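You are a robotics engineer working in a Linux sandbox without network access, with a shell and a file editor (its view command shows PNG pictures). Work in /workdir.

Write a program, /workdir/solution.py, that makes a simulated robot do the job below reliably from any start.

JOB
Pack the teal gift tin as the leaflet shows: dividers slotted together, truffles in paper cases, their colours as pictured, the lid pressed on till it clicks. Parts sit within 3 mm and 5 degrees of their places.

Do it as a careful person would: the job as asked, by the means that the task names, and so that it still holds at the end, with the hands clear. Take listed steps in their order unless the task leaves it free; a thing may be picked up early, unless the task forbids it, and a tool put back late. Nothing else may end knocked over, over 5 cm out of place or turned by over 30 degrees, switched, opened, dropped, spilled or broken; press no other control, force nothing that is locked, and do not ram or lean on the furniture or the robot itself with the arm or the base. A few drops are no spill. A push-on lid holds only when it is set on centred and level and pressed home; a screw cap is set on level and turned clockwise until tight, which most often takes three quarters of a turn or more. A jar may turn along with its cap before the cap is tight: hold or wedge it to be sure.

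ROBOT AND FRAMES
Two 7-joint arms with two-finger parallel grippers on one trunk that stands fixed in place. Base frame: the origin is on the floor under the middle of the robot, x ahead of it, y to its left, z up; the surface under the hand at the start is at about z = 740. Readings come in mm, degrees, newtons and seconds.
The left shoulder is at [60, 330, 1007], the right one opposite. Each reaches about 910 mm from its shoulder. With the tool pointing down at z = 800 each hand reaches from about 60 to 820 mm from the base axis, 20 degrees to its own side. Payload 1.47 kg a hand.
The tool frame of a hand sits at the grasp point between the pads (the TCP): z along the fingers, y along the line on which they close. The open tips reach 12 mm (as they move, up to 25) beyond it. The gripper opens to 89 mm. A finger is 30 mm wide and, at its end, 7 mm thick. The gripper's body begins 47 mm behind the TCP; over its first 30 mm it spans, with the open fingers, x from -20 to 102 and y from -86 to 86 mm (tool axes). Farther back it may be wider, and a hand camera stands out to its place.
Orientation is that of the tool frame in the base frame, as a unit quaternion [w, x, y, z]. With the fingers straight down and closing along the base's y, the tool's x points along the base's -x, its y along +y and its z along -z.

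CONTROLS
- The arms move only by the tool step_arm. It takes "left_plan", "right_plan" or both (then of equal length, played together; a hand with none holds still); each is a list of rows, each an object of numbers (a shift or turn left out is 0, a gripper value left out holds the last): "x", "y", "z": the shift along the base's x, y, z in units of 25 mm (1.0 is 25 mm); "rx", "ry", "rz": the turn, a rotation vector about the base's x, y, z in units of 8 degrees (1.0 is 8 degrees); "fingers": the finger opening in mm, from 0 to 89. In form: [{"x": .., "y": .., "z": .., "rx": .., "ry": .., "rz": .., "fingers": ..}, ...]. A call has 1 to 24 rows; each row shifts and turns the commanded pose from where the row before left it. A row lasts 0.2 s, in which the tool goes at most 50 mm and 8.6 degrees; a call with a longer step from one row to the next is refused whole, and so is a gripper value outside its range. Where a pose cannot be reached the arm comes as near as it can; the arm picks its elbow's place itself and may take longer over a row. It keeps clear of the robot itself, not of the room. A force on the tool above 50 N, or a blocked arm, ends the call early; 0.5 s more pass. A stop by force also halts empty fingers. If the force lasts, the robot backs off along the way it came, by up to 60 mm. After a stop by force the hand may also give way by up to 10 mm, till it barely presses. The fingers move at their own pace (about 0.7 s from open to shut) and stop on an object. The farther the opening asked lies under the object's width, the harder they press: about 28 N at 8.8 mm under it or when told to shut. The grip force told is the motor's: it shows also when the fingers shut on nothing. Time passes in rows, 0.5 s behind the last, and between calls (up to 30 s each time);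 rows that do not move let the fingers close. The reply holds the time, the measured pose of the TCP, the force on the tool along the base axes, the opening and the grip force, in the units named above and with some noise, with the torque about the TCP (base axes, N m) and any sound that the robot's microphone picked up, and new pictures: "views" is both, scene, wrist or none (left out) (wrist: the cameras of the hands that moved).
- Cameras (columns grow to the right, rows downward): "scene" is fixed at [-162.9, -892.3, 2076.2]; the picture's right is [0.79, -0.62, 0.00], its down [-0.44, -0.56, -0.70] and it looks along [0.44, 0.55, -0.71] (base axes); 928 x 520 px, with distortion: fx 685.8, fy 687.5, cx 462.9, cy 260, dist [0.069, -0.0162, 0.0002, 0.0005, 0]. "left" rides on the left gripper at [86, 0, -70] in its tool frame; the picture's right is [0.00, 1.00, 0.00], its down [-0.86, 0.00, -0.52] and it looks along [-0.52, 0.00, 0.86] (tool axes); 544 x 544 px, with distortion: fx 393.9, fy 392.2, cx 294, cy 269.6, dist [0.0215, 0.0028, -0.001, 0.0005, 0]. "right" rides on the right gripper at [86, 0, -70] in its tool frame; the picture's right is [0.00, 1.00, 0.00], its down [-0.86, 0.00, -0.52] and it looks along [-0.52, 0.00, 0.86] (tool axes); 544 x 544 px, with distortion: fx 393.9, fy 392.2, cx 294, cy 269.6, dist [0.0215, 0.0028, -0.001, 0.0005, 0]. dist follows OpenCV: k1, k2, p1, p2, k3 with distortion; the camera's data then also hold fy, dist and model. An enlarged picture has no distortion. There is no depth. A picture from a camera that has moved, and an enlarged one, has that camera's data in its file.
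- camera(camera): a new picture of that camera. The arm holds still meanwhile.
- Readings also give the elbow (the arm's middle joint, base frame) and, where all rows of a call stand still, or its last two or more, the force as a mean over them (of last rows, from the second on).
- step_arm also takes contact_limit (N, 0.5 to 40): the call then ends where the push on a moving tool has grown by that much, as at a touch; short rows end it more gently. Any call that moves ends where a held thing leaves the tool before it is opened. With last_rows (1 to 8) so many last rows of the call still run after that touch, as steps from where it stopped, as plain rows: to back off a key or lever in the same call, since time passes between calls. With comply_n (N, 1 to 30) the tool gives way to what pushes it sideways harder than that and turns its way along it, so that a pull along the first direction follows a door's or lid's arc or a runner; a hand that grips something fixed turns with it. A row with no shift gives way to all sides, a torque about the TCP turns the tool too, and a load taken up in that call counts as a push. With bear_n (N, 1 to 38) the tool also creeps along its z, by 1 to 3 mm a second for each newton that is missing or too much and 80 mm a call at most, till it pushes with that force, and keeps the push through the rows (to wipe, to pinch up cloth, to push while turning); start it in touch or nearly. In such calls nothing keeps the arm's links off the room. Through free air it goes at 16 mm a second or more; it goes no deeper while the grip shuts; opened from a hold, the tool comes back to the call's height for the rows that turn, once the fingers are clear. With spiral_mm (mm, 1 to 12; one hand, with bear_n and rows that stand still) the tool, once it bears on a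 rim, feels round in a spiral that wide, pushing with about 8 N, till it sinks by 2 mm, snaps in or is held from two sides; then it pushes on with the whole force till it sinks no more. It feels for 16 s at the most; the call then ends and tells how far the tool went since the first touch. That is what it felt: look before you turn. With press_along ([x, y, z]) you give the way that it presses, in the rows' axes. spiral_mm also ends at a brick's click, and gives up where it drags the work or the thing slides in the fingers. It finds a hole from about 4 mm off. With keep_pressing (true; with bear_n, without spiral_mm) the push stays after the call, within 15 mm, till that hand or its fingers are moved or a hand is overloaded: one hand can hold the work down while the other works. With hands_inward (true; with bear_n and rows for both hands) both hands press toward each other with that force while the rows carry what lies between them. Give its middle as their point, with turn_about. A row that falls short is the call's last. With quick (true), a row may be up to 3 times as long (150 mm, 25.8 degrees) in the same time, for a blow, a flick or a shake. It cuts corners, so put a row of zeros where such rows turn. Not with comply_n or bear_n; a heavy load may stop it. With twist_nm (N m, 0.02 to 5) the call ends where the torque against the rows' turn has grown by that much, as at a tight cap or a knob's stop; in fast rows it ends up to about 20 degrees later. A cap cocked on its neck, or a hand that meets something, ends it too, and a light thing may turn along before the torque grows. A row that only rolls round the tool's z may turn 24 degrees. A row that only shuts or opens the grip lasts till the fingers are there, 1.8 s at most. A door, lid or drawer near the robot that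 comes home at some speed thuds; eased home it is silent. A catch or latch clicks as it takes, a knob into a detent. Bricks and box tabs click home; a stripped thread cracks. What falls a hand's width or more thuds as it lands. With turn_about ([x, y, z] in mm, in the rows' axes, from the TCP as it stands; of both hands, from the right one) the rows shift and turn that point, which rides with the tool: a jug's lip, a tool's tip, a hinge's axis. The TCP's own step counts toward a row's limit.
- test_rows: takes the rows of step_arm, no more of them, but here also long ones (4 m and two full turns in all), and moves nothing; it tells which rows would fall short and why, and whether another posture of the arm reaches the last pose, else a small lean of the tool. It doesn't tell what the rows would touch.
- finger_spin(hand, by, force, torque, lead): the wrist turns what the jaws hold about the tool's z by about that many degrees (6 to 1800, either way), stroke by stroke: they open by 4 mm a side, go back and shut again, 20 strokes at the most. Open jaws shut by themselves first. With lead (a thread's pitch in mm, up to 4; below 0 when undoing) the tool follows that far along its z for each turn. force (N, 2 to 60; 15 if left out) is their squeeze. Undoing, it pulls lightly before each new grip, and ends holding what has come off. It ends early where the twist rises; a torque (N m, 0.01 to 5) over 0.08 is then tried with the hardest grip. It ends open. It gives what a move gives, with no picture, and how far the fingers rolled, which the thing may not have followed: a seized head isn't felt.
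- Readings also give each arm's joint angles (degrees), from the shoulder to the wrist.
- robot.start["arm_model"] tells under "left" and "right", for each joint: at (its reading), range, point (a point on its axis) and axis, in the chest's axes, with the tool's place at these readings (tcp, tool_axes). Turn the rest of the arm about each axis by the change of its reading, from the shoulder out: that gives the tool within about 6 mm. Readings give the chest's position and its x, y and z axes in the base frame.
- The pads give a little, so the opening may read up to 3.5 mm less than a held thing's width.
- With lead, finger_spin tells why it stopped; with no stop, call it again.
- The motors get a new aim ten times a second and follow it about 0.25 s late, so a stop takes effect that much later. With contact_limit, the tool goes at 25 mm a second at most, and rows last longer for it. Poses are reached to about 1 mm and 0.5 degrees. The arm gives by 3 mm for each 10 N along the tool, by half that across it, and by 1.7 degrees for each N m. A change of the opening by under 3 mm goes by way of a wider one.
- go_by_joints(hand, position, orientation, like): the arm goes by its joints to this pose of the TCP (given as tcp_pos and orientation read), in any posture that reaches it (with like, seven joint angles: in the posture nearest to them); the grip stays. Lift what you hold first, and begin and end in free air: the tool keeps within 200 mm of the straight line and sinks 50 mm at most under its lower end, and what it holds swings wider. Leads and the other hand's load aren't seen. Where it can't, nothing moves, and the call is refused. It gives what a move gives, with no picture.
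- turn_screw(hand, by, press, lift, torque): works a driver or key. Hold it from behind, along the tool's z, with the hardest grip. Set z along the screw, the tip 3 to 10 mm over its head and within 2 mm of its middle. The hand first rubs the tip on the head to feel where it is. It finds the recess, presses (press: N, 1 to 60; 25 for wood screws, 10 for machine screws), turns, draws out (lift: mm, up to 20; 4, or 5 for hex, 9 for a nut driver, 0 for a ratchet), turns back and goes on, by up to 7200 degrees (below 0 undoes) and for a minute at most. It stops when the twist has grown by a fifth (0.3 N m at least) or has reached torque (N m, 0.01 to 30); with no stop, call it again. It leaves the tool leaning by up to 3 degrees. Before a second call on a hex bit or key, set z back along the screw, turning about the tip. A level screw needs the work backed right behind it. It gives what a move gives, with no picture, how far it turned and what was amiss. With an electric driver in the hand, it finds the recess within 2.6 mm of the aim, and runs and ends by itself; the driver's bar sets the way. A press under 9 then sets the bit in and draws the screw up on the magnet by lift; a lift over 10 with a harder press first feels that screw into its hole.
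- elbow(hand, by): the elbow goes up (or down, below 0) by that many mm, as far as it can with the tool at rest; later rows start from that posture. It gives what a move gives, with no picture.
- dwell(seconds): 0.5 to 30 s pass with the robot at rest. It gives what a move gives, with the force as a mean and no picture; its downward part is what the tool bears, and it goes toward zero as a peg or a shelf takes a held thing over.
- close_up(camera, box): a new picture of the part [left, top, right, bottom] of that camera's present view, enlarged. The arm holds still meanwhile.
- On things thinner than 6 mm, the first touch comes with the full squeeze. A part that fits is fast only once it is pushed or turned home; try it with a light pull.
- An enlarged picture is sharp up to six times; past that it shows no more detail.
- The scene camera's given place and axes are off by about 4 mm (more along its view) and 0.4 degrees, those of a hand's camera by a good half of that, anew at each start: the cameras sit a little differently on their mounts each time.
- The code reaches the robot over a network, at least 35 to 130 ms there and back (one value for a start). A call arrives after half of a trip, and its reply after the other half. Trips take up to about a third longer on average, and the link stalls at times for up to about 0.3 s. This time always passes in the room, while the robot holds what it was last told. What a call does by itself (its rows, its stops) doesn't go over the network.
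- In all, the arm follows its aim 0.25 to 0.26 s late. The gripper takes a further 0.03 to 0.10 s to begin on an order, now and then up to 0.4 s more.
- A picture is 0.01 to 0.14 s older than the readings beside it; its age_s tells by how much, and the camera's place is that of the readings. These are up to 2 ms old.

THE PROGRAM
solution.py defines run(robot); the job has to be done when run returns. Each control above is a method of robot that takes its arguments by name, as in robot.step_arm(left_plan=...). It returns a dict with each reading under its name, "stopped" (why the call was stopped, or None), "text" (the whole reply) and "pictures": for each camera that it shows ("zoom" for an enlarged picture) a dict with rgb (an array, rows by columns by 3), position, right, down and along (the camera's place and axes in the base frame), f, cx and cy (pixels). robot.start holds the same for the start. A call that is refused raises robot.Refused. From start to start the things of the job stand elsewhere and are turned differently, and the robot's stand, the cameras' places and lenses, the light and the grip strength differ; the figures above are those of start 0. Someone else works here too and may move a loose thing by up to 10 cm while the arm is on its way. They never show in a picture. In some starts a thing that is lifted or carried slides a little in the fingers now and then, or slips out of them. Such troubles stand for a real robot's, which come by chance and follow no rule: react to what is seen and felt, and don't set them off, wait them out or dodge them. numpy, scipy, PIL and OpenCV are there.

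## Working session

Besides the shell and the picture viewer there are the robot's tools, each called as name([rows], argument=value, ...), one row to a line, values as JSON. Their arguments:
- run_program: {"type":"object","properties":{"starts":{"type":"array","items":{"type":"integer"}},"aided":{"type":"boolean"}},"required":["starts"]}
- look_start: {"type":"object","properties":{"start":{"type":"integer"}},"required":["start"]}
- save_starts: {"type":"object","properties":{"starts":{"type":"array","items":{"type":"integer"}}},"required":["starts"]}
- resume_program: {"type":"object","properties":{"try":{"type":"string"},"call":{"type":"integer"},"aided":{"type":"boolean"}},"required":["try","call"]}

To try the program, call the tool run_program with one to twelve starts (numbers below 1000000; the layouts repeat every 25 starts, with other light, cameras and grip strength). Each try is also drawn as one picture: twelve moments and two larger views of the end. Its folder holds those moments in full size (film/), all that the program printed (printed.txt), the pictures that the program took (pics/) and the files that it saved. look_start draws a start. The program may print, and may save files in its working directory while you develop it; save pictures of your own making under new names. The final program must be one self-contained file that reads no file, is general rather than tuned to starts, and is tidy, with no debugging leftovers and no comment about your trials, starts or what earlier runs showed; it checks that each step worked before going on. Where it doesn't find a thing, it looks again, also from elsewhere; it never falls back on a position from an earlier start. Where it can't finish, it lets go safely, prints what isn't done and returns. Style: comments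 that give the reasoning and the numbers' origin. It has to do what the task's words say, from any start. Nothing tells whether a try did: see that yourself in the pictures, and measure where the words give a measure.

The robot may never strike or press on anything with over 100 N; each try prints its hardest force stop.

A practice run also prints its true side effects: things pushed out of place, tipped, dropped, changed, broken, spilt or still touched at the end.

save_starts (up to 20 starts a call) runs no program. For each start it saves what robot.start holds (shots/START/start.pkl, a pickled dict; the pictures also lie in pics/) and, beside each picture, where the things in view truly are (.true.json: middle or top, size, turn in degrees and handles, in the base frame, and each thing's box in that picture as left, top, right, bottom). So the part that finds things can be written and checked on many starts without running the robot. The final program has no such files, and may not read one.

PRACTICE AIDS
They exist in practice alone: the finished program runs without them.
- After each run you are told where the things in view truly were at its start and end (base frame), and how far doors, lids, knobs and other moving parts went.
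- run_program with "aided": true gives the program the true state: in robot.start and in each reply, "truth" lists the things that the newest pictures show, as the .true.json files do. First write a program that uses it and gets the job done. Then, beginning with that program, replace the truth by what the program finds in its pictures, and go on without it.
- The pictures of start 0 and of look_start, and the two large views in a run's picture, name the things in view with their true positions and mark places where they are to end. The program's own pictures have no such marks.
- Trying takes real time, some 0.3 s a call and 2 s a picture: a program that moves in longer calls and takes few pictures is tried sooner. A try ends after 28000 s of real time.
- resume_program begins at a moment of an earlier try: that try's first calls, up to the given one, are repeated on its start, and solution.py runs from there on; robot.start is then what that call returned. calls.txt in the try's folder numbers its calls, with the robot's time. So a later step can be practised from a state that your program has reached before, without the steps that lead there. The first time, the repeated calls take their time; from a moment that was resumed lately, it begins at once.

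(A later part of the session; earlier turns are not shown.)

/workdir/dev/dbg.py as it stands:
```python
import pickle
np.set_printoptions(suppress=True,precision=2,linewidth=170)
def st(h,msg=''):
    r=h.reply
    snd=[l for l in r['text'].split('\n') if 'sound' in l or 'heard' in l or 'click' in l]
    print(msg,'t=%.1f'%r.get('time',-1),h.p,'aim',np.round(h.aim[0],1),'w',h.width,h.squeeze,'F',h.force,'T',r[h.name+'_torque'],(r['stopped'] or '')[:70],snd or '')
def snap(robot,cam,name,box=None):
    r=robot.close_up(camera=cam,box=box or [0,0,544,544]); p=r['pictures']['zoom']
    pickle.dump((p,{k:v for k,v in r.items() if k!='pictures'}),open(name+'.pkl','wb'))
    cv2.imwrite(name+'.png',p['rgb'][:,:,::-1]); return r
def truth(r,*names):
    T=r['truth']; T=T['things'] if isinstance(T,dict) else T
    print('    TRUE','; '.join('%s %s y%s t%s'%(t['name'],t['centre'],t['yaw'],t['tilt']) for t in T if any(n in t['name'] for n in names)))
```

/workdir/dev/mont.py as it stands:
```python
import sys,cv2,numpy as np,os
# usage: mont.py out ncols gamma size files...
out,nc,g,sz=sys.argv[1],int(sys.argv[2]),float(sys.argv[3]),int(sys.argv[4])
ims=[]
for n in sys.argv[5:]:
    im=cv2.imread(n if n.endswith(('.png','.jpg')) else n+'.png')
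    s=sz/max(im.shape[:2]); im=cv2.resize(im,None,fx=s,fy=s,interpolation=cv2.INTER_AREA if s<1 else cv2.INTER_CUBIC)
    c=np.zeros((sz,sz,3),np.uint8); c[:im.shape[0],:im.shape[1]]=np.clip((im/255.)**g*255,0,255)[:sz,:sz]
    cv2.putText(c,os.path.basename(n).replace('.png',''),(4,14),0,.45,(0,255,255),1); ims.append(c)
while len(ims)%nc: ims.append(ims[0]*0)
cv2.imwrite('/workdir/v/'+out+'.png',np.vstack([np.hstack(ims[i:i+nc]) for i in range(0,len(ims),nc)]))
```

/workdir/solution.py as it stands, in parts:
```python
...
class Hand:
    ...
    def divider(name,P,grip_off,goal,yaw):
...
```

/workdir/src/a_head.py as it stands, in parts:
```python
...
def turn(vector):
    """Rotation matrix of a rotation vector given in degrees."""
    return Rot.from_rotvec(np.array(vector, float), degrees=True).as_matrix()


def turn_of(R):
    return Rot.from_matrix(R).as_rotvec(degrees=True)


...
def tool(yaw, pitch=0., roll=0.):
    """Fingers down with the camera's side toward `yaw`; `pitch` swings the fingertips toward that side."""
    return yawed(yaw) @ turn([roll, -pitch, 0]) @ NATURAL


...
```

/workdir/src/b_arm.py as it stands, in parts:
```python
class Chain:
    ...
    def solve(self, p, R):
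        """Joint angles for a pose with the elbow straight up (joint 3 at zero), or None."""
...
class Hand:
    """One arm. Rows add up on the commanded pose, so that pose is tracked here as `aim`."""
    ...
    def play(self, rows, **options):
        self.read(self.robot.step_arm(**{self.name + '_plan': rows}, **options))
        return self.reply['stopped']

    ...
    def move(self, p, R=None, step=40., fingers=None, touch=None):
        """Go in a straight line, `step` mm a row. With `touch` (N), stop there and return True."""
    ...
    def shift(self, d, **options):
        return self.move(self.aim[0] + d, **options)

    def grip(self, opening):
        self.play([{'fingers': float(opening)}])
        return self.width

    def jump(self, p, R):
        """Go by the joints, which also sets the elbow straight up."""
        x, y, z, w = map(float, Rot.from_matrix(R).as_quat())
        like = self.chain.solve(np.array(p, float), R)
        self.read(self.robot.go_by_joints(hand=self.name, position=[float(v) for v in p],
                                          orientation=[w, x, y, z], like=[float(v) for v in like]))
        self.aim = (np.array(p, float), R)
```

```bash
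cd /workdir/runs/007_start23; head -36 printed.txt | cut -c1-200; python3 /workdir/dev/mont.py a 4 0.75 400 long_grip long_over long_in s1_grip s1_over s1_in s2_grip s2_over s2_in pressed c_in c_up
```

```text
at t=14.2 [744.5 223.9 795.6] aim [745.  225.  796.5] w 13.9 0.1 F [-0.7 -0.3  0.1] T [-0.01, 0.0, 0.02]  
grip t=15.9 [744.8 223.8 796.1] aim [745.  225.  796.5] w 1.4 24.0 F [-0.5  0.6  2. ] T [-0.01, 0.03, 0.03]  
lift t=17.2 [745.4 224.8 810.8] aim [745.  225.  811.5] w 1.4 24.0 F [-0.3 -0.7 -0.7] T [-0.02, 0.01, -0.01]  
lift t=18.1 [743.3 225.1 862.1] aim [745.  225.  861.5] w 1.4 23.9 F [ 0.9 -0.9  0.5] T [0.01, -0.02, 0.03]  
over t=20.4 [537.6   8.8 845.9] aim [539.   10.  845.5] w 1.4 24.0 F [ 0.  -0.1  0.1] T [-0.03, 0.0, -0.05]  
    TRUE gift tin [539.0, 10.0, 776.0] y-90.0 t0; long divider [537.0, 10.0, 821.0] y-90.0 t0; short divider [673.0, 225.0, 771.0] y-90.0 t0; short divider [709.0, 225.0, 771.0] y-90.0 t0
in t=23.8 [539.2   9.4 798. ] aim [539.  10. 798.] w 1.4 24.1 F [-0.3 -0.2  0.1] T [0.02, 0.02, 0.01] stopped in row 14 (left hand): the force on the tool changed by as muc 
    TRUE gift tin [539.0, 11.0, 776.0] y-90.0 t0; long divider [539.0, 11.0, 773.0] y-90.0 t0; short divider [673.0, 225.0, 771.0] y-90.0 t0; short divider [709.0, 225.0, 771.0] y-90.0 t0
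open t=25.2 [539.2   9.4 798. ] aim [539.  10. 798.] w 9.8 0.0 F [ 0.3  0.1 -0.4] T [0.01, 0.03, 0.0]  
    TRUE gift tin [539.0, 11.0, 776.0] y-90.0 t0; long divider [539.0, 11.0, 773.0] y-90.0 t0; short divider [673.0, 225.0, 771.0] y-90.0 t0; short divider [709.0, 225.0, 771.0] y-90.0 t0
at t=32.7 [707.7 201.2 796.1] aim [709.  201.  796.5] w 14.1 0.1 F [ 1.  -0.3  0.1] T [0.01, 0.02, -0.02]  
grip t=33.7 [707.7 201.3 796. ] aim [709.  201.  796.5] w 1.4 23.9 F [ 0.2 -0.5  0.2] T [0.01, -0.01, -0.03]  
lift t=34.9 [708.6 201.6 811.7] aim [709.  201.  811.5] w 1.4 24.1 F [ 0.6 -0.2  0.3] T [0.03, -0.01, 0.02]  
lift t=35.8 [706.9 201.3 862.9] aim [709.  201.  861.5] w 1.4 23.9 F [0.4 0.1 0.1] T [-0.03, -0.01, -0.01]  
over t=38.6 [514.6  34.2 846.2] aim [515.   36.  845.5] w 1.4 24.0 F [ 0.1  0.1 -0.5] T [-0.01, 0.02, 0.01]  
    TRUE gift tin [539.0, 11.0, 776.0] y-90.0 t0; long divider [539.0, 11.0, 773.0] y-90.0 t0; short divider [672.0, 225.0, 771.0] y-90.0 t0; short divider [538.0, 34.0, 821.0] y180.0 t0
in t=41.4 [515.7  34.9 809.7] aim [515.   36.  809.7] w 1.4 24.6 F [-0.2  0.8 -0.7] T [0.0, 0.0, -0.02] stopped in row 11 (left hand): the force on the tool changed by as muc 
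    TRUE gift tin [539.0, 11.0, 776.0] y-90.0 t0; long divider [539.0, 10.0, 773.0] y-90.0 t1; short divider [672.0, 225.0, 771.0] y-90.0 t0; short divider [540.0, 35.0, 785.0] y-180.0 t0
open t=42.5 [514.8  35.6 809.8] aim [515.   36.  809.7] w 9.8 0.1 F [-0.4  0.  -0.5] T [0.0, 0.02, 0.01]  
    TRUE gift tin [539.0, 11.0, 776.0] y-90.0 t0; long divider [539.0, 11.0, 773.0] y-90.0 t0; short divider [672.0, 225.0, 771.0] y-90.0 t0; short divider [539.0, 36.0, 773.0] y-179.0 t0
at t=49.3 [672.7 200.6 796.2] aim [673.  201.  796.5] w 14.1 0.1 F [ 0.   0.4 -0.1] T [-0.02, 0.02, 0.02]  
grip t=50.3 [672.7 200.6 796.2] aim [673.  201.  796.5] w 1.4 23.7 F [ 0.6 -0.1  0. ] T [-0.02, -0.01, -0.01]  
lift t=51.5 [673.6 201.3 811.6] aim [673.  201.  811.5] w 1.4 24.3 F [-0.6 -0.1 -0.3] T [-0.06, 0.02, -0.01]  
lift t=52.6 [672.8 200.7 861.6] aim [673.  201.  861.5] w 1.4 23.6 F [-0.4  0.9 -0.7] T [-0.02, 0.0, 0.02]  
over t=54.6 [591.3  89.  852.4] aim [591.4  88.9 853.2] w 0.1 22.6 F [-0.7 -2.6 -0.2] T [0.17, -0.04, 0.02] stopped in row 7 (left hand): the held thing left the tool; the comman 
    TRUE gift tin [539.0, 11.0, 776.0] y-90.0 t0; long divider [539.0, 11.0, 773.0] y-90.0 t0; short divider [641.0, 202.0, 755.0] y-92.0 t90; short divider [539.0, 36.0, 773.0] y-179.0 t0
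in t=61.3 [540.1  19.5 810.5] aim [540.2  18.6 811.9] w 0.1 22.5 F [ 0.6 -0.2 -0.5] T [-0.01, 0.02, 0.02] stopped in row 4 (left hand): the force on the tool changed by as much 
    TRUE gift tin [539.0, 11.0, 776.0] y-90.0 t0; long divider [539.0, 11.0, 773.0] y-90.0 t0; short divider [641.0, 202.0, 755.0] y-92.0 t90; short divider [539.0, 36.0, 773.0] y-179.0 t0
open t=62.6 [539.7  19.6 810.8] aim [540.2  18.6 811.9] w 10.2 0.1 F [ 1.  -1.4  0.7] T [-0.02, -0.05, -0.01]  
    TRUE gift tin [539.0, 11.0, 776.0] y-90.0 t0; long divider [539.0, 11.0, 773.0] y-90.0 t0; short divider [641.0, 202.0, 755.0] y-92.0 t90; short divider [539.0, 36.0, 773.0] y-179.0 t0
press t=69.1 [539.7  38.  810.4] aim [539.   36.  810.4] w 0.0 21.9 F [ 0.1 -0.2  1. ] T [0.0, 0.0, 0.0] stopped in row 10 (left hand): the force on the tool changed by as muc 
press t=73.8 [539.5 -14.3 810.4] aim [539.  -16.  810.4] w 0.0 21.8 F [-0.5  0.5  0.7] T [0.03, -0.01, 0.04] stopped in row 11 (left hand): the force on the tool changed by as muc 
    TRUE gift tin [539.0, 11.0, 776.0] y-90.0 t0; long divider [539.0, 11.0, 773.0] y-90.0 t0; short divider [641.0, 202.0, 755.0] y-92.0 t90; short divider [539.0, 36.0, 773.0] y-179.0 t0
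in case t=80.1 [567.8 254.1 791.3] aim [568.  252.  791.5] w 0.0 22.8 F [-0.2 -0.2  0.6] T [-0.04, -0.02, 0.02]  
open 4 t=81.2 [568.1 253.6 791.4] aim [568.  252.  791.5] w 3.8 0.0 F [-0.5 -0.3 -0.2] T [0.02, -0.02, 0.01]  
open 7 t=82.0 [568.1 253.6 791.6] aim [568.  252.  791.5] w 7.4 0.0 F [0.  0.8 0.9] T [0.04, 0.02, -0.01]  
```

View /workdir/v/a.png

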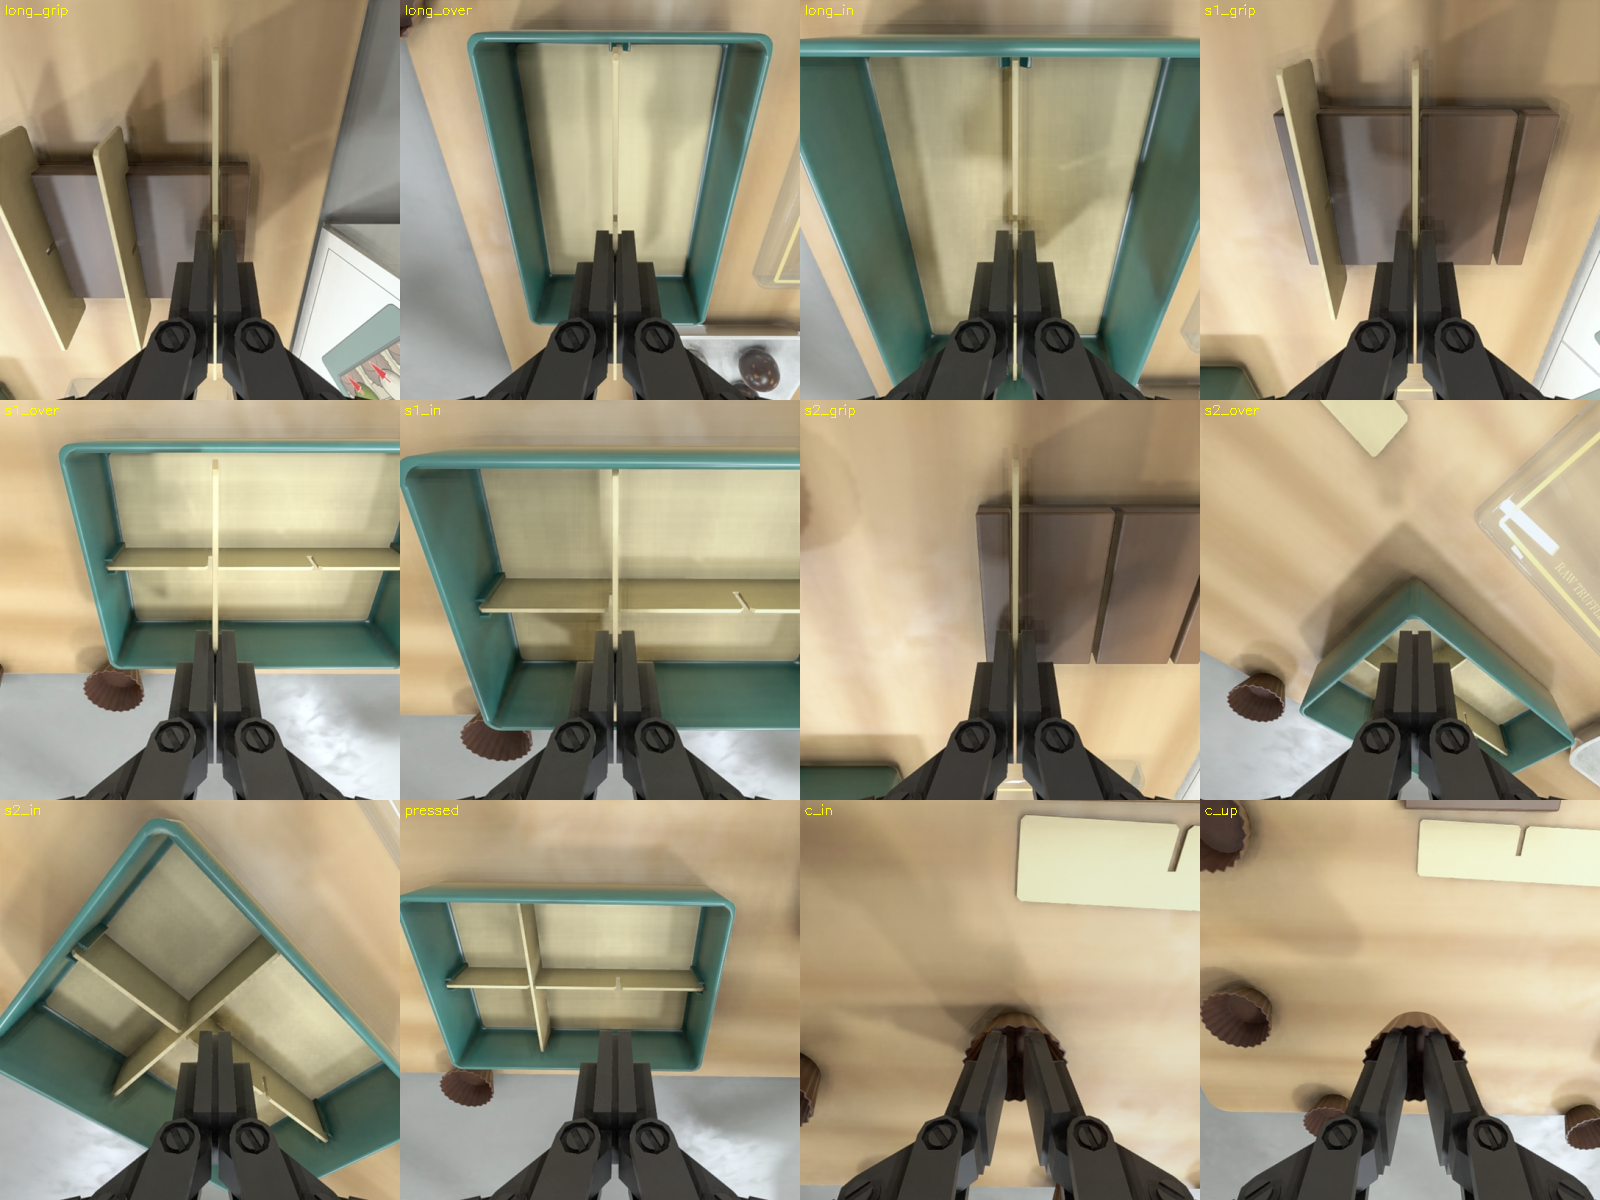

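```bash
cd /workdir
cat > dev/e5.py <<'E'
def run(robot):
    L,Rh=Hand(robot,'left'),Hand(robot,'right')
    Rh.jump([400,-400,1000],tool(0))
    L.jump([540,10,900],tool(0))
    log=[]
    for d,n in (([0,0,-1.5],30),([0,0,1.5],15),([.25,0,0],16),([-.25,0,0],16),([0,.25,0],16),([0,-.25,0],16)):
        for i in range(n):
            L.shift(np.array(d)); log.append(np.r_[L.aim[0],L.p,turn_of(L.R@L.aim[1].T),L.joints])
    for i in range(6):
        L.play([{}]*5); log.append(np.r_[L.aim[0],L.p,turn_of(L.R@L.aim[1].T),L.joints])
    np.save('log.npy',np.array(log))
E
cat src/a_head.py src/b_arm.py dev/dbg.py dev/e5.py > solution.py
```

```text
(no output)
```

run_program(starts=[23], aided=true)

```text
start 23: the program ran to its end; ended at 98 s after 117 calls; force stops 0; side effects: none; picture: runs/008_start23/film.png
truly, at the start (base frame, mm): gift tin middle [539.0, 10.0, 776.0], turned -90.0 degrees; long divider middle [745.0, 225.0, 771.0], turned -90.0 degrees; short divider middle [673.0, 225.0, 771.0], turned -90.0 degrees; short divider middle [709.0, 225.0, 771.0], turned -90.0 degrees; paper case middle [436.0, 106.0, 763.0], turned 80.0 degrees; dark truffle middle [664.0, -167.0, 774.0], turned -90.0 degrees; paper case middle [442.0, 209.0, 763.0], turned 108.0 degrees; coconut truffle middle [604.0, -167.0, 774.0], turned -40.0 degrees; paper case middle [546.0, 366.0, 763.0], turned 135.0 degrees; pistachio truffle middle [664.0, -283.0, 774.0], turned 10.0 degrees; paper case middle [568.0, 252.0, 763.0], turned -37.0 degrees; pistachio truffle middle [604.0, -225.0, 774.0], turned 60.0 degrees; paper case middle [445.0, 321.0, 763.0], turned 121.0 degrees; coconut truffle middle [604.0, -283.0, 774.0], turned 110.0 degrees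; paper case middle [654.0, 351.0, 763.0], turned -90.0 degrees; dark truffle middle [664.0, -225.0, 774.0], turned 160.0 degrees
truly, at the end (base frame, mm): gift tin middle [539.0, 10.0, 776.0], turned -90.0 degrees; long divider middle [745.0, 225.0, 771.0], turned -90.0 degrees; short divider middle [673.0, 225.0, 771.0], turned -90.0 degrees; short divider middle [709.0, 225.0, 771.0], turned -90.0 degrees; paper case middle [436.0, 106.0, 763.0], turned 80.0 degrees; paper case middle [442.0, 209.0, 763.0], turned 108.0 degrees; paper case middle [546.0, 366.0, 763.0], turned 135.0 degrees; pistachio truffle middle [664.0, -283.0, 774.0], turned 10.0 degrees; paper case middle [568.0, 252.0, 763.0], turned -37.0 degrees; paper case middle [445.0, 321.0, 763.0], turned 121.0 degrees; coconut truffle middle [604.0, -283.0, 774.0], turned 110.0 degrees; paper case middle [654.0, 351.0, 763.0], turned -90.0 degrees; clear lid middle [699.0, 10.0, 771.0], turned -90.0 degrees; beech pastry board middle [614.0, 10.0, 747.0], turned -90.0 degrees; shallow dish middle [634.0, -225.0, 764.0], turned -90.0 degrees; card holder middle [709.0, 225.0, 760.0], turned -90.0 degrees
```

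```bash
cd /workdir; python3 -c "
import numpy as np,glob
np.set_printoptions(suppress=True,precision=1,linewidth=200)
a=np.load(sorted(glob.glob('runs/*/log.npy'))[-1])
e=a[:,3:6]-a[:,:3]
i=0
for n in (30,15,16,16,16,16,6):
    print('--',a[i,:3],a[i+n-1,:3])
    for k in range(3): print(' '.join('%4.1f'%v for v in e[i:i+n,k]))
    print('rz',' '.join('%4.1f'%v for v in a[i:i+n,8]))
    i+=n
"
```

```text
-- [540.   10.  898.5] [540.  10. 855.]
 0.4  0.5  0.2 -0.2 -0.2  0.0  0.3  0.4  0.2  0.2  0.4  0.3  0.4 -0.6 -0.6 -0.8 -0.7 -0.6 -0.8 -0.6 -0.6 -0.7 -0.6 -0.6 -0.5 -0.3 -0.3 -0.5 -0.2 -0.3
-0.2 -0.1 -0.2  0.4  0.3  0.0 -0.6 -0.3 -0.3 -0.2 -0.3 -0.2 -0.3  0.3  0.3  0.5  0.4  0.5  0.6  0.5  0.3  0.6  0.5  0.6  0.5  0.1  0.2  0.4  0.3  0.3
 0.1 -0.2  0.0 -0.7  0.2 -0.5 -0.3  0.3  0.5 -0.4  0.3  0.5 -0.3  0.2  0.5 -0.1  0.4  0.7  0.0 -0.8  0.0 -0.9 -0.3  0.2  0.4 -0.8  0.1 -0.4  0.0 -0.8
rz -0.1 -0.1 -0.1 -0.1 -0.1 -0.1 -0.2 -0.1 -0.1 -0.1 -0.1 -0.1 -0.1 -0.1 -0.1 -0.1 -0.1 -0.1 -0.1 -0.1 -0.1 -0.1 -0.1 -0.1 -0.1 -0.1 -0.1 -0.1 -0.1 -0.1
-- [540.   10.  856.5] [540.   10.  877.5]
-0.1  0.0  0.6  0.0  0.1 -0.6 -0.7 -0.4 -0.4 -0.4 -0.6 -0.3 -0.5  0.3 -0.2
-1.4 -1.0  0.0 -0.3  0.0  0.6  0.4  0.4  0.2  0.3  0.2  0.4 -1.0  0.0 -0.1
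 0.1  0.9 -0.8 -1.1 -0.2 -0.7 -1.3 -0.4 -0.1  0.5  0.0 -0.3  0.7 -0.3 -0.3
rz -0.2 -0.1 -0.1 -0.1 -0.1 -0.1 -0.1 -0.1 -0.1 -0.1 -0.1 -0.1 -0.2 -0.1 -0.1
-- [540.2  10.  877.5] [544.   10.  877.5]
-0.5 -0.8  0.1 -0.5 -0.6  0.5  0.0 -0.1 -0.5 -0.5 -0.9  0.2 -0.5 -0.6 -0.9 -1.1
 0.0  0.0 -0.7 -0.5 -0.5 -0.1 -0.2 -0.2 -0.2  0.0  0.0  0.5 -0.6 -0.4 -0.5 -0.5
-0.5 -0.5 -0.3 -0.3 -0.3 -0.3 -0.4 -0.3 -0.3  0.8 -0.1 -0.4 -0.4 -0.3 -0.3 -0.3
rz -0.1 -0.1 -0.1 -0.1 -0.1 -0.1 -0.1 -0.1 -0.1 -0.1 -0.1 -0.1 -0.2 -0.1 -0.1 -0.1
-- [543.8  10.  877.5] [540.   10.  877.5]
-0.9 -0.6 -0.8 -0.2  0.1 -0.3 -0.1  0.1  0.4  0.6 -0.0 -0.7 -0.4 -0.1  0.1  0.4
-0.4 -0.4  1.0 -0.4 -0.3  0.0  0.1  0.1  0.1  0.1  0.8 -0.4 -0.3 -0.3 -0.3 -0.3
-0.4 -0.3 -0.5 -0.3 -0.4  0.8  0.6  0.7  0.7  0.7  0.7 -0.4 -0.3 -0.3 -0.3 -0.3
rz -0.1 -0.1 -0.1 -0.2 -0.1 -0.1 -0.1 -0.1 -0.1 -0.1 -0.1 -0.2 -0.1 -0.1 -0.1 -0.1
-- [540.   10.2 877.5] [540.   14.  877.5]
 0.5  0.4  0.4  1.2  1.1  0.2  0.3  0.3  0.3  1.1  0.9  0.9  0.9  0.9  0.9  0.9
-0.6 -0.8 -1.1 -0.1 -0.4 -0.2 -0.4 -0.7 -0.9 -0.3 -0.7 -0.9 -1.2 -1.4 -1.7 -1.9
-0.3 -0.3 -0.3 -0.2 -0.2 -0.3 -0.2 -0.3 -0.3  0.8  0.6  0.6  0.6  0.6  0.6  0.6
rz -0.1 -0.1 -0.1 -0.1 -0.1 -0.1 -0.1 -0.1 -0.1 -0.1 -0.1 -0.1 -0.1 -0.1 -0.1 -0.1
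-- [540.   13.8 877.5] [540.   10.  877.5]
 0.1  0.1 -0.4 -0.3 -0.3 -0.3  0.5  0.4  0.4  0.4 -0.3 -0.3 -0.3 -0.3 -0.3 -0.3
-1.2 -1.0 -1.7 -1.4 -1.2 -0.9 -1.1 -0.8 -0.6 -0.3 -1.2 -0.8 -0.6 -0.3 -0.1  0.2
 0.6  0.4 -0.5  0.4  0.3  0.3  0.2  0.2  0.2  0.2 -0.8  0.2  0.2  0.1  0.1  0.1
rz -0.1 -0.1 -0.2 -0.1 -0.1 -0.1 -0.1 -0.1 -0.1 -0.1 -0.2 -0.1 -0.1 -0.1 -0.1 -0.1
-- [540.   10.  877.5] [540.   10.  877.5]
-0.3 -0.3 -0.3 -0.3 -0.3 -0.3
 0.3  0.2  0.2  0.2  0.2  0.2
 0.1  0.1  0.1  0.1  0.1  0.1
rz -0.1 -0.1 -0.1 -0.1 -0.1 -0.1
```

```bash
cd /workdir; cat >> src/b_arm.py <<'E'

    def settle(self, p, within=0.45, tries=6):
        """The joints stick and then jump by about a millimetre: nudge till the reading is near p sideways."""
        for _ in range(tries):
            error = p - self.p
            if np.linalg.norm(error[:2]) <= within and abs(error[2]) < 1.2:
                break
            self.shift(np.clip(error * [0.8, 0.8, 0.6], -2, 2))
E
cat > dev/e6.py <<'E'
def run(robot):
    L,Rh=Hand(robot,'left'),Hand(robot,'right')
    T=np.array([539,10.6,760.])
    c=T+[-26,52,0]
    L.move(c+[0,0,90],tool(0)); st(L,'over')
    L.move(c+[0,0,24.9+12+12]); L.settle(c+[0,0,24.9+12+12]); st(L,'low')
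    L.move(c+[0,0,24.9+12],step=4,touch=2); st(L,'down')
    truth(snap(robot,'left','c_dn'),'case')
    L.grip(4); L.shift([0,0,70])
    truth(snap(robot,'left','c_done'),'case')
    # flat divider
    D=np.array([641,202,754.]); R=tool(-92); G=D-R[:,0]*24
    L.move(G+[0,0,90],R,fingers=38)
    snap(robot,'left','f0')
    L.move(G+[0,0,30]); L.settle(G+[0,0,30],1)
    L.move(G+[0,0,20],step=2,touch=2); st(L,'touch')
    L.grip(23); st(L,'grip')
    L.shift([0,0,30],step=10); st(L,'lift')
    truth(snap(robot,'left','f1'),'divider')
    M=np.array([500,150,900.])
    RA=turn([-45,0,0])@tool(0); RB=turn([45,0,0])@tool(0)
    print(L.chain.solve(M,RA),Rh.chain.solve(M,RB))
    M=np.array([480,0,900.])
    print(L.chain.solve(M,RA),Rh.chain.solve(M,RB))
    L.shift([0,0,80])
    L.move(M-RA@[24,0,24],RA); st(L,'present')
    truth(snap(robot,'left','f2'),'divider')
    B=M-RB[:,2]*(24.5+2)+[24,0,0]
    Rh.move(B-RB[:,2]*80,RB,fingers=16); st(Rh,'near')
    snap(robot,'right','f3')
    Rh.move(B,step=10,touch=3); st(Rh,'on')
    snap(robot,'right','f4')
    Rh.grip(0); st(Rh,'grip')
    L.grip(45); st(L,'open')
    L.shift(-RA[:,2]*80)
    truth(snap(robot,'right','f5'),'divider')
    L.move([420,350,950],tool(0))
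    Rh.move(M+[0,0,30],tool(0))
    truth(snap(robot,'right','f6'),'divider')
    G=T+[24,-26,0]
    Rh.move(G+[0,0,90]); Rh.move(G+[0,0,15+24.5+30]); Rh.settle(G+[0,0,15+24.5+30]); st(Rh,'over')
    truth(snap(robot,'right','f7'),'divider')
    Rh.move(G+[0,0,15+24.5-2],step=3,touch=4); st(Rh,'in')
    Rh.grip(10); Rh.shift([0,0,80])
    truth(snap(robot,'right','f8'),'divider','tin')
    # truffle
    P=np.array([604,-167,774.])
    Rh.move(P+[0,0,90],tool(0),fingers=46); snap(robot,'right','t0')
    Rh.move(P+[0,0,24.5-5]); Rh.grip(29); st(Rh,'truffle')
    Rh.shift([0,0,70]); truth(snap(robot,'right','t1'),'coconut')
    Rh.move(c+[0,0,100]); Rh.move(c+[0,0,24.5+27]); Rh.settle(c+[0,0,24.5+27])
    Rh.move(c+[0,0,24.5+10],step=3,touch=2); st(Rh,'truffle down')
    truth(snap(robot,'right','t2'),'coconut','case')
    Rh.grip(35); st(Rh,'open'); Rh.shift([0,0,70]); truth(snap(robot,'right','t3'),'coconut','case')
    # lid
    K=np.array([699,10,788.]); R=tool(0,10)
    Rh.move(K+[0,0,90]-R[:,2]*24.9,R,fingers=40); snap(robot,'right','l0')
    Rh.move(K+[0,0,-12]-R[:,2]*24.9,step=15); Rh.grip(0); st(Rh,'knob')
    Rh.shift([0,0,65]); st(Rh,'lift'); truth(snap(robot,'right','l1'),'lid')
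    G=np.array([T[0],T[1],788-12+45+6])-R[:,2]*24.9
    Rh.move(G+[0,0,10]); Rh.move(G); Rh.settle(G); st(Rh,'over'); truth(snap(robot,'right','l2'),'lid','tin')
    for f in (3,8,15):
        Rh.shift([0,0,-20],step=2,touch=f); st(Rh,'press'); print(Rh.reply['text'][-200:],list(Rh.reply.keys())[-6:]); truth(snap(robot,'right','l3_%d'%f),'lid','tin')
    Rh.grip(40); Rh.shift([0,0,80]); truth(snap(robot,'right','l4'),'lid','tin')
E
cat src/a_head.py src/b_arm.py dev/dbg.py dev/e6.py > solution.py; tail -3 runs/007_start23/calls.txt
```

```text
59 87.0 s close_up
60 88.5 s step_arm
61 88.6 s close_up
```

resume_program(try="runs/007_start23", call=60, aided=true)

```text
start 23: the program ran to its end; ended at 174 s after 87 calls; force stops 0; side effects: none; picture: runs/009_start23/film.png
truly, at the start (base frame, mm): gift tin middle [539.0, 10.0, 776.0], turned -90.0 degrees; long divider middle [745.0, 225.0, 771.0], turned -90.0 degrees; short divider middle [673.0, 225.0, 771.0], turned -90.0 degrees; short divider middle [709.0, 225.0, 771.0], turned -90.0 degrees; paper case middle [436.0, 106.0, 763.0], turned 80.0 degrees; dark truffle middle [664.0, -167.0, 774.0], turned -90.0 degrees; paper case middle [442.0, 209.0, 763.0], turned 108.0 degrees; coconut truffle middle [604.0, -167.0, 774.0], turned -40.0 degrees; paper case middle [546.0, 366.0, 763.0], turned 135.0 degrees; pistachio truffle middle [664.0, -283.0, 774.0], turned 10.0 degrees; paper case middle [568.0, 252.0, 763.0], turned -37.0 degrees; pistachio truffle middle [604.0, -225.0, 774.0], turned 60.0 degrees; paper case middle [445.0, 321.0, 763.0], turned 121.0 degrees; coconut truffle middle [604.0, -283.0, 774.0], turned 110.0 degrees; paper case middle [654.0, 351.0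, 763.0], turned -90.0 degrees; dark truffle middle [664.0, -225.0, 774.0], turned 160.0 degrees
truly, at the end (base frame, mm): gift tin middle [539.0, 14.0, 776.0], turned -90.0 degrees; long divider middle [539.0, 15.0, 773.0], turned -90.0 degrees; short divider middle [641.0, 202.0, 755.0], turned -91.0 degrees; short divider middle [539.0, 41.0, 773.0], turned 179.0 degrees; paper case middle [436.0, 106.0, 763.0], turned 80.0 degrees; dark truffle middle [664.0, -167.0, 774.0], turned -90.0 degrees; paper case middle [442.0, 209.0, 763.0], turned 108.0 degrees; coconut truffle middle [514.0, 69.0, 777.0], turned -33.0 degrees; paper case middle [546.0, 366.0, 763.0], turned 135.0 degrees; pistachio truffle middle [664.0, -283.0, 774.0], turned 10.0 degrees; paper case middle [514.0, 67.0, 769.0], turned -34.0 degrees; pistachio truffle middle [604.0, -225.0, 774.0], turned 60.0 degrees; paper case middle [445.0, 321.0, 763.0], turned 121.0 degrees; coconut truffle middle [604.0, -283.0, 774.0], turned 110.0 degrees; paper case middle [654.0, 351.0, 763.0], turned -90.0 degrees; dark truffle middle [664.0, -225.0, 774.0], turned 160.0 degrees
10.0 t0; paper case [654.0, 351.0, 763.0] y-90.0 t0
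open t=150.1 [514.7  66.4 814.7] aim [514.7  55.2 800.4] w 34.2 0.0 F [ 0.8 -1.   2.8] T [0.03, -0.02, -0.01]  
    TRUE paper case [436.0, 106.0, 763.0] y80.0 t0; paper case [442.0, 209.0, 763.0] y108.0 t0; coconut truffle [514.0, 69.0, 777.0] y-33.0 t1; paper case [546.0, 366.0, 763.0] y135.0 t0; paper case [514.0, 67.0, 769.0] y-34.0 t0; paper case [445.0, 321.0, 763.0] y121.0 t0; coconut truffle [604.0, -283.0, 774.0] y110.0 t0; paper case [654.0, 351.0, 763.0] y-90.0 t0
knob t=156.9 [693.3  22.6 813.2] aim [694.7  10.  800.5] w 0.0 22.9 F [ 0.2  0.  -0.1] T [-0.01, -0.02, 0.0]  
lift t=157.8 [693.3  22.6 876.8] aim [694.7  10.  865.5] w 0.0 22.5 F [ 0.3 -0.1  0.2] T [0.03, 0.0, -0.02]  
    TRUE 
over t=164.8 [533.8  11.2 851.5] aim [535.   -0.7 840.4] w 0.0 22.5 F [-0.6  0.5  0.2] T [0.01, 0.01, 0.03]  
    TRUE gift tin [539.0, 14.0, 776.0] y-90.0 t0
press t=167.5 [533.5  11.9 832.1] aim [535.   -0.7 820.4] w 0.0 22.8 F [0.5 0.1 0.5] T [0.01, 0.03, 0.04]  
ght_elbow: [203.4, -229.9, 1247.8]
right joints allow a turn about the tool's z of: [170.0, -250.0]
chest position: [-0.1, -0.0, 1007.0]
chest axes: [[1.0, 0.0, 0.0], [0.0, 1.0, 0.0], [0.0, 0.0, 1.0]] ['right_elbow', "right joints allow a turn about the tool's z of", 'chest position', 'chest axes', 'truth', 'pictures']
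    TRUE gift tin [539.0, 14.0, 776.0] y-90.0 t0
press t=170.1 [534.   12.  812.8] aim [535.   -0.7 800.4] w 0.0 22.4 F [-0.9  0.5  0. ] T [0.02, 0.01, -0.01]  
ght_elbow: [209.5, -221.2, 1241.5]
right joints allow a turn about the tool's z of: [170.0, -250.0]
chest position: [-0.1, -0.0, 1007.0]
chest axes: [[1.0, 0.0, 0.0], [0.0, 1.0, 0.0], [0.0, 0.0, 1.0]] ['right_elbow', "right joints allow a turn about the tool's z of", 'chest position', 'chest axes', 'truth', 'pictures']
    TRUE gift tin [539.0, 14.0, 776.0] y-90.0 t0
press t=172.2 [533.8  11.5 809.9] aim [535.   -0.7 809.9] w 0.0 22.3 F [-0.8 -0.5  1.4] T [0.0, -0.01, 0.01] stopped in row 7 (right hand): the force on the tool changed by as muc 
 [0.0, 1.0, 0.0], [-0.0001, 0.0, 1.0]]
stopped in row 7 (right hand): the force on the tool changed by as much as was asked; the commanded pose now lies on the row's line, as far along as the tool got ["right joints allow a turn about the tool's z of", 'chest position', 'chest axes', 'stopped in row 7 (right hand)', 'truth', 'pictures']
    TRUE gift tin [539.0, 14.0, 776.0] y-90.0 t0
    TRUE gift tin [539.0, 14.0, 776.0] y-90.0 t0
```

```bash
cd /workdir; cd $(ls -d runs/*|tail -1); cut -c1-250 printed.txt
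```

```text
over t=89.0 [513.5  63.3 850. ] aim [513.   62.6 850. ] w 18.9 0.0 F [ 0.5  0.1 -0.1] T [-0.05, 0.03, 0.01]  
low t=91.5 [512.9  62.9 808.4] aim [513.   63.8 809.4] w 18.9 0.0 F [-0.1  0.5  0.3] T [-0.01, -0.01, 0.0]  
down t=93.2 [514.   61.9 797.5] aim [513.   62.7 797.4] w 18.9 0.0 F [ 0.2 -0.2  1.1] T [-0.02, -0.02, 0.03] stopped in row 4 (left hand): the force on the tool changed by as much 
    TRUE paper case [436.0, 106.0, 763.0] y80.0 t0; paper case [442.0, 209.0, 763.0] y108.0 t0; paper case [546.0, 366.0, 763.0] y135.0 t0; paper case [514.0, 62.0, 770.0] y-38.0 t0; paper case [445.0, 321.0, 763.0] y121.0 t0; paper case [654.0, 351.
    TRUE paper case [436.0, 106.0, 763.0] y80.0 t0; paper case [442.0, 209.0, 763.0] y108.0 t0; paper case [546.0, 366.0, 763.0] y135.0 t0; paper case [514.0, 62.0, 769.0] y-36.0 t0; paper case [445.0, 321.0, 763.0] y121.0 t0; paper case [654.0, 351.
touch t=105.7 [645.1 224.6 788.1] aim [645.7 221.9 775. ] w 38.4 0.1 F [-1.   0.3  1.9] T [0.04, -0.01, 0.02] stopped in row 4 (left hand): the force on the tool changed by as much 
grip t=107.0 [646.1 224.2 789.6] aim [645.7 221.9 775. ] w 23.6 0.1 F [-0.5  0.2  3.4] T [0.08, -0.08, 0.0]  
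lift t=108.2 [644.  224.5 817.4] aim [645.7 221.9 805. ] w 23.3 0.0 F [-0.1 -0.5  0. ] T [-0.01, 0.0, 0.0]  
    TRUE long divider [539.0, 11.0, 773.0] y-90.0 t0; short divider [641.0, 202.0, 755.0] y-91.0 t90; short divider [539.0, 38.0, 773.0] y179.0 t0
[  5.28   5.86   0.   129.49  57.39  56.71 -33.16] [ 40.82  25.33   0.   105.38  66.33  35.76 -10.95]
[ 26.85   9.21   0.   126.51  67.2   43.17 -24.44] [ 26.86   9.21   0.   126.5   67.2   43.18 -24.44]
present t=113.3 [456.4  18.4 930.5] aim [456.  17. 917.] w 23.3 0.0 F [0.5 0.8 0.5] T [-0.01, 0.03, -0.02]  
    TRUE long divider [539.0, 11.0, 773.0] y-90.0 t0; short divider [641.0, 202.0, 755.0] y-91.0 t90; short divider [539.0, 38.0, 773.0] y179.0 t0
near t=115.7 [507.  -74.5 975.6] aim [504.  -75.3 975.3] w 15.4 0.1 F [-0.3 -0.5 -0.7] T [0.03, 0.0, 0.0]  
on t=119.7 [504.8 -18.8 919.3] aim [504.  -18.7 918.7] w 15.4 0.2 F [0.2 0.1 0. ] T [-0.03, 0.0, 0.0]  
grip t=120.8 [504.9 -18.8 919.5] aim [504.  -18.7 918.7] w 0.1 22.7 F [-0.5  0.1  0.4] T [-0.01, 0.01, 0.01]  
open t=121.7 [456.1  18.6 930.2] aim [456.  17. 917.] w 45.1 0.1 F [ 0.  -0.6  0.3] T [0.0, 0.0, 0.0]  
    TRUE long divider [539.0, 11.0, 773.0] y-90.0 t0; short divider [641.0, 202.0, 755.0] y-91.0 t90; short divider [539.0, 38.0, 773.0] y179.0 t0
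    TRUE long divider [539.0, 11.0, 773.0] y-90.0 t0; short divider [641.0, 202.0, 755.0] y-91.0 t90; short divider [539.0, 38.0, 773.0] y179.0 t0
over t=129.5 [562.8 -15.  829.6] aim [563.1 -14.8 829.7] w 0.1 23.1 F [-0.1  0.1  0.1] T [0.02, -0.01, 0.02]  
    TRUE long divider [539.0, 11.0, 773.0] y-90.0 t0; short divider [641.0, 202.0, 755.0] y-91.0 t90; short divider [539.0, 38.0, 773.0] y179.0 t0
in t=132.3 [563.  -15.9 798.5] aim [563.  -15.4 797.5] w 0.1 21.9 F [ 0.5 -0.6 -0.4] T [0.03, 0.01, 0.01]  
    TRUE gift tin [539.0, 11.0, 776.0] y-90.0 t0; long divider [539.0, 11.0, 773.0] y-90.0 t0; short divider [641.0, 202.0, 755.0] y-91.0 t90; short divider [539.0, 38.0, 773.0] y179.0 t0
truffle t=139.3 [ 604.7 -168.9  795.6] aim [ 604.  -167.   793.5] w 30.6 4.7 F [-0.8  0.1  0.1] T [-0.02, -0.01, -0.01]  
    TRUE coconut truffle [605.0, -167.0, 844.0] y-38.0 t2; coconut truffle [604.0, -283.0, 774.0] y110.0 t0
truffle down t=149.0 [514.6  66.7 814.7] aim [514.7  55.2 800.4] w 30.6 4.4 F [-0.8 -2.   2.1] T [0.07, 0.02, 0.01] stopped in row 3 (right hand): the force on the tool changed by as muc 
    TRUE paper case [436.0, 106.0, 763.0] y80.0 t0; paper case [442.0, 209.0, 763.0] y108.0 t0; coconut truffle [515.0, 67.0, 794.0] y-37.0 t4; paper case [546.0, 366.0, 763.0] y135.0 t0; paper case [514.0, 63.0, 770.0] y-36.0 t3; paper case [445.0, 
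open t=150.1 [514.7  66.4 814.7] aim [514.7  55.2 800.4] w 34.2 0.0 F [ 0.8 -1.   2.8] T [0.03, -0.02, -0.01]  
    TRUE paper case [436.0, 106.0, 763.0] y80.0 t0; paper case [442.0, 209.0, 763.0] y108.0 t0; coconut truffle [514.0, 69.0, 777.0] y-33.0 t1; paper case [546.0, 366.0, 763.0] y135.0 t0; paper case [514.0, 67.0, 769.0] y-34.0 t0; paper case [445.0, 
knob t=156.9 [693.3  22.6 813.2] aim [694.7  10.  800.5] w 0.0 22.9 F [ 0.2  0.  -0.1] T [-0.01, -0.02, 0.0]  
lift t=157.8 [693.3  22.6 876.8] aim [694.7  10.  865.5] w 0.0 22.5 F [ 0.3 -0.1  0.2] T [0.03, 0.0, -0.02]  
    TRUE 
over t=164.8 [533.8  11.2 851.5] aim [535.   -0.7 840.4] w 0.0 22.5 F [-0.6  0.5  0.2] T [0.01, 0.01, 0.03]  
    TRUE gift tin [539.0, 14.0, 776.0] y-90.0 t0
press t=167.5 [533.5  11.9 832.1] aim [535.   -0.7 820.4] w 0.0 22.8 F [0.5 0.1 0.5] T [0.01, 0.03, 0.04]  
ght_elbow: [203.4, -229.9, 1247.8]
right joints allow a turn about the tool's z of: [170.0, -250.0]
chest position: [-0.1, -0.0, 1007.0]
chest axes: [[1.0, 0.0, 0.0], [0.0, 1.0, 0.0], [0.0, 0.0, 1.0]] ['right_elbow', "right joints allow a turn about the tool's z of", 'chest position', 'chest axes', 'truth', 'pictures']
    TRUE gift tin [539.0, 14.0, 776.0] y-90.0 t0
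press t=170.1 [534.   12.  812.8] aim [535.   -0.7 800.4] w 0.0 22.4 F [-0.9  0.5  0. ] T [0.02, 0.01, -0.01]  
ght_elbow: [209.5, -221.2, 1241.5]
right joints allow a turn about the tool's z of: [170.0, -250.0]
chest position: [-0.1, -0.0, 1007.0]
chest axes: [[1.0, 0.0, 0.0], [0.0, 1.0, 0.0], [0.0, 0.0, 1.0]] ['right_elbow', "right joints allow a turn about the tool's z of", 'chest position', 'chest axes', 'truth', 'pictures']
    TRUE gift tin [539.0, 14.0, 776.0] y-90.0 t0
press t=172.2 [533.8  11.5 809.9] aim [535.   -0.7 809.9] w 0.0 22.3 F [-0.8 -0.5  1.4] T [0.0, -0.01, 0.01] stopped in row 7 (right hand): the force on the tool changed by as muc 
 [0.0, 1.0, 0.0], [-0.0001, 0.0, 1.0]]
stopped in row 7 (right hand): the force on the tool changed by as much as was asked; the commanded pose now lies on the row's line, as far along as the tool got ["right joints allow a turn about the tool's z of", 'chest position', 'chest axes', 'sto
    TRUE gift tin [539.0, 14.0, 776.0] y-90.0 t0
    TRUE gift tin [539.0, 14.0, 776.0] y-90.0 t0
```

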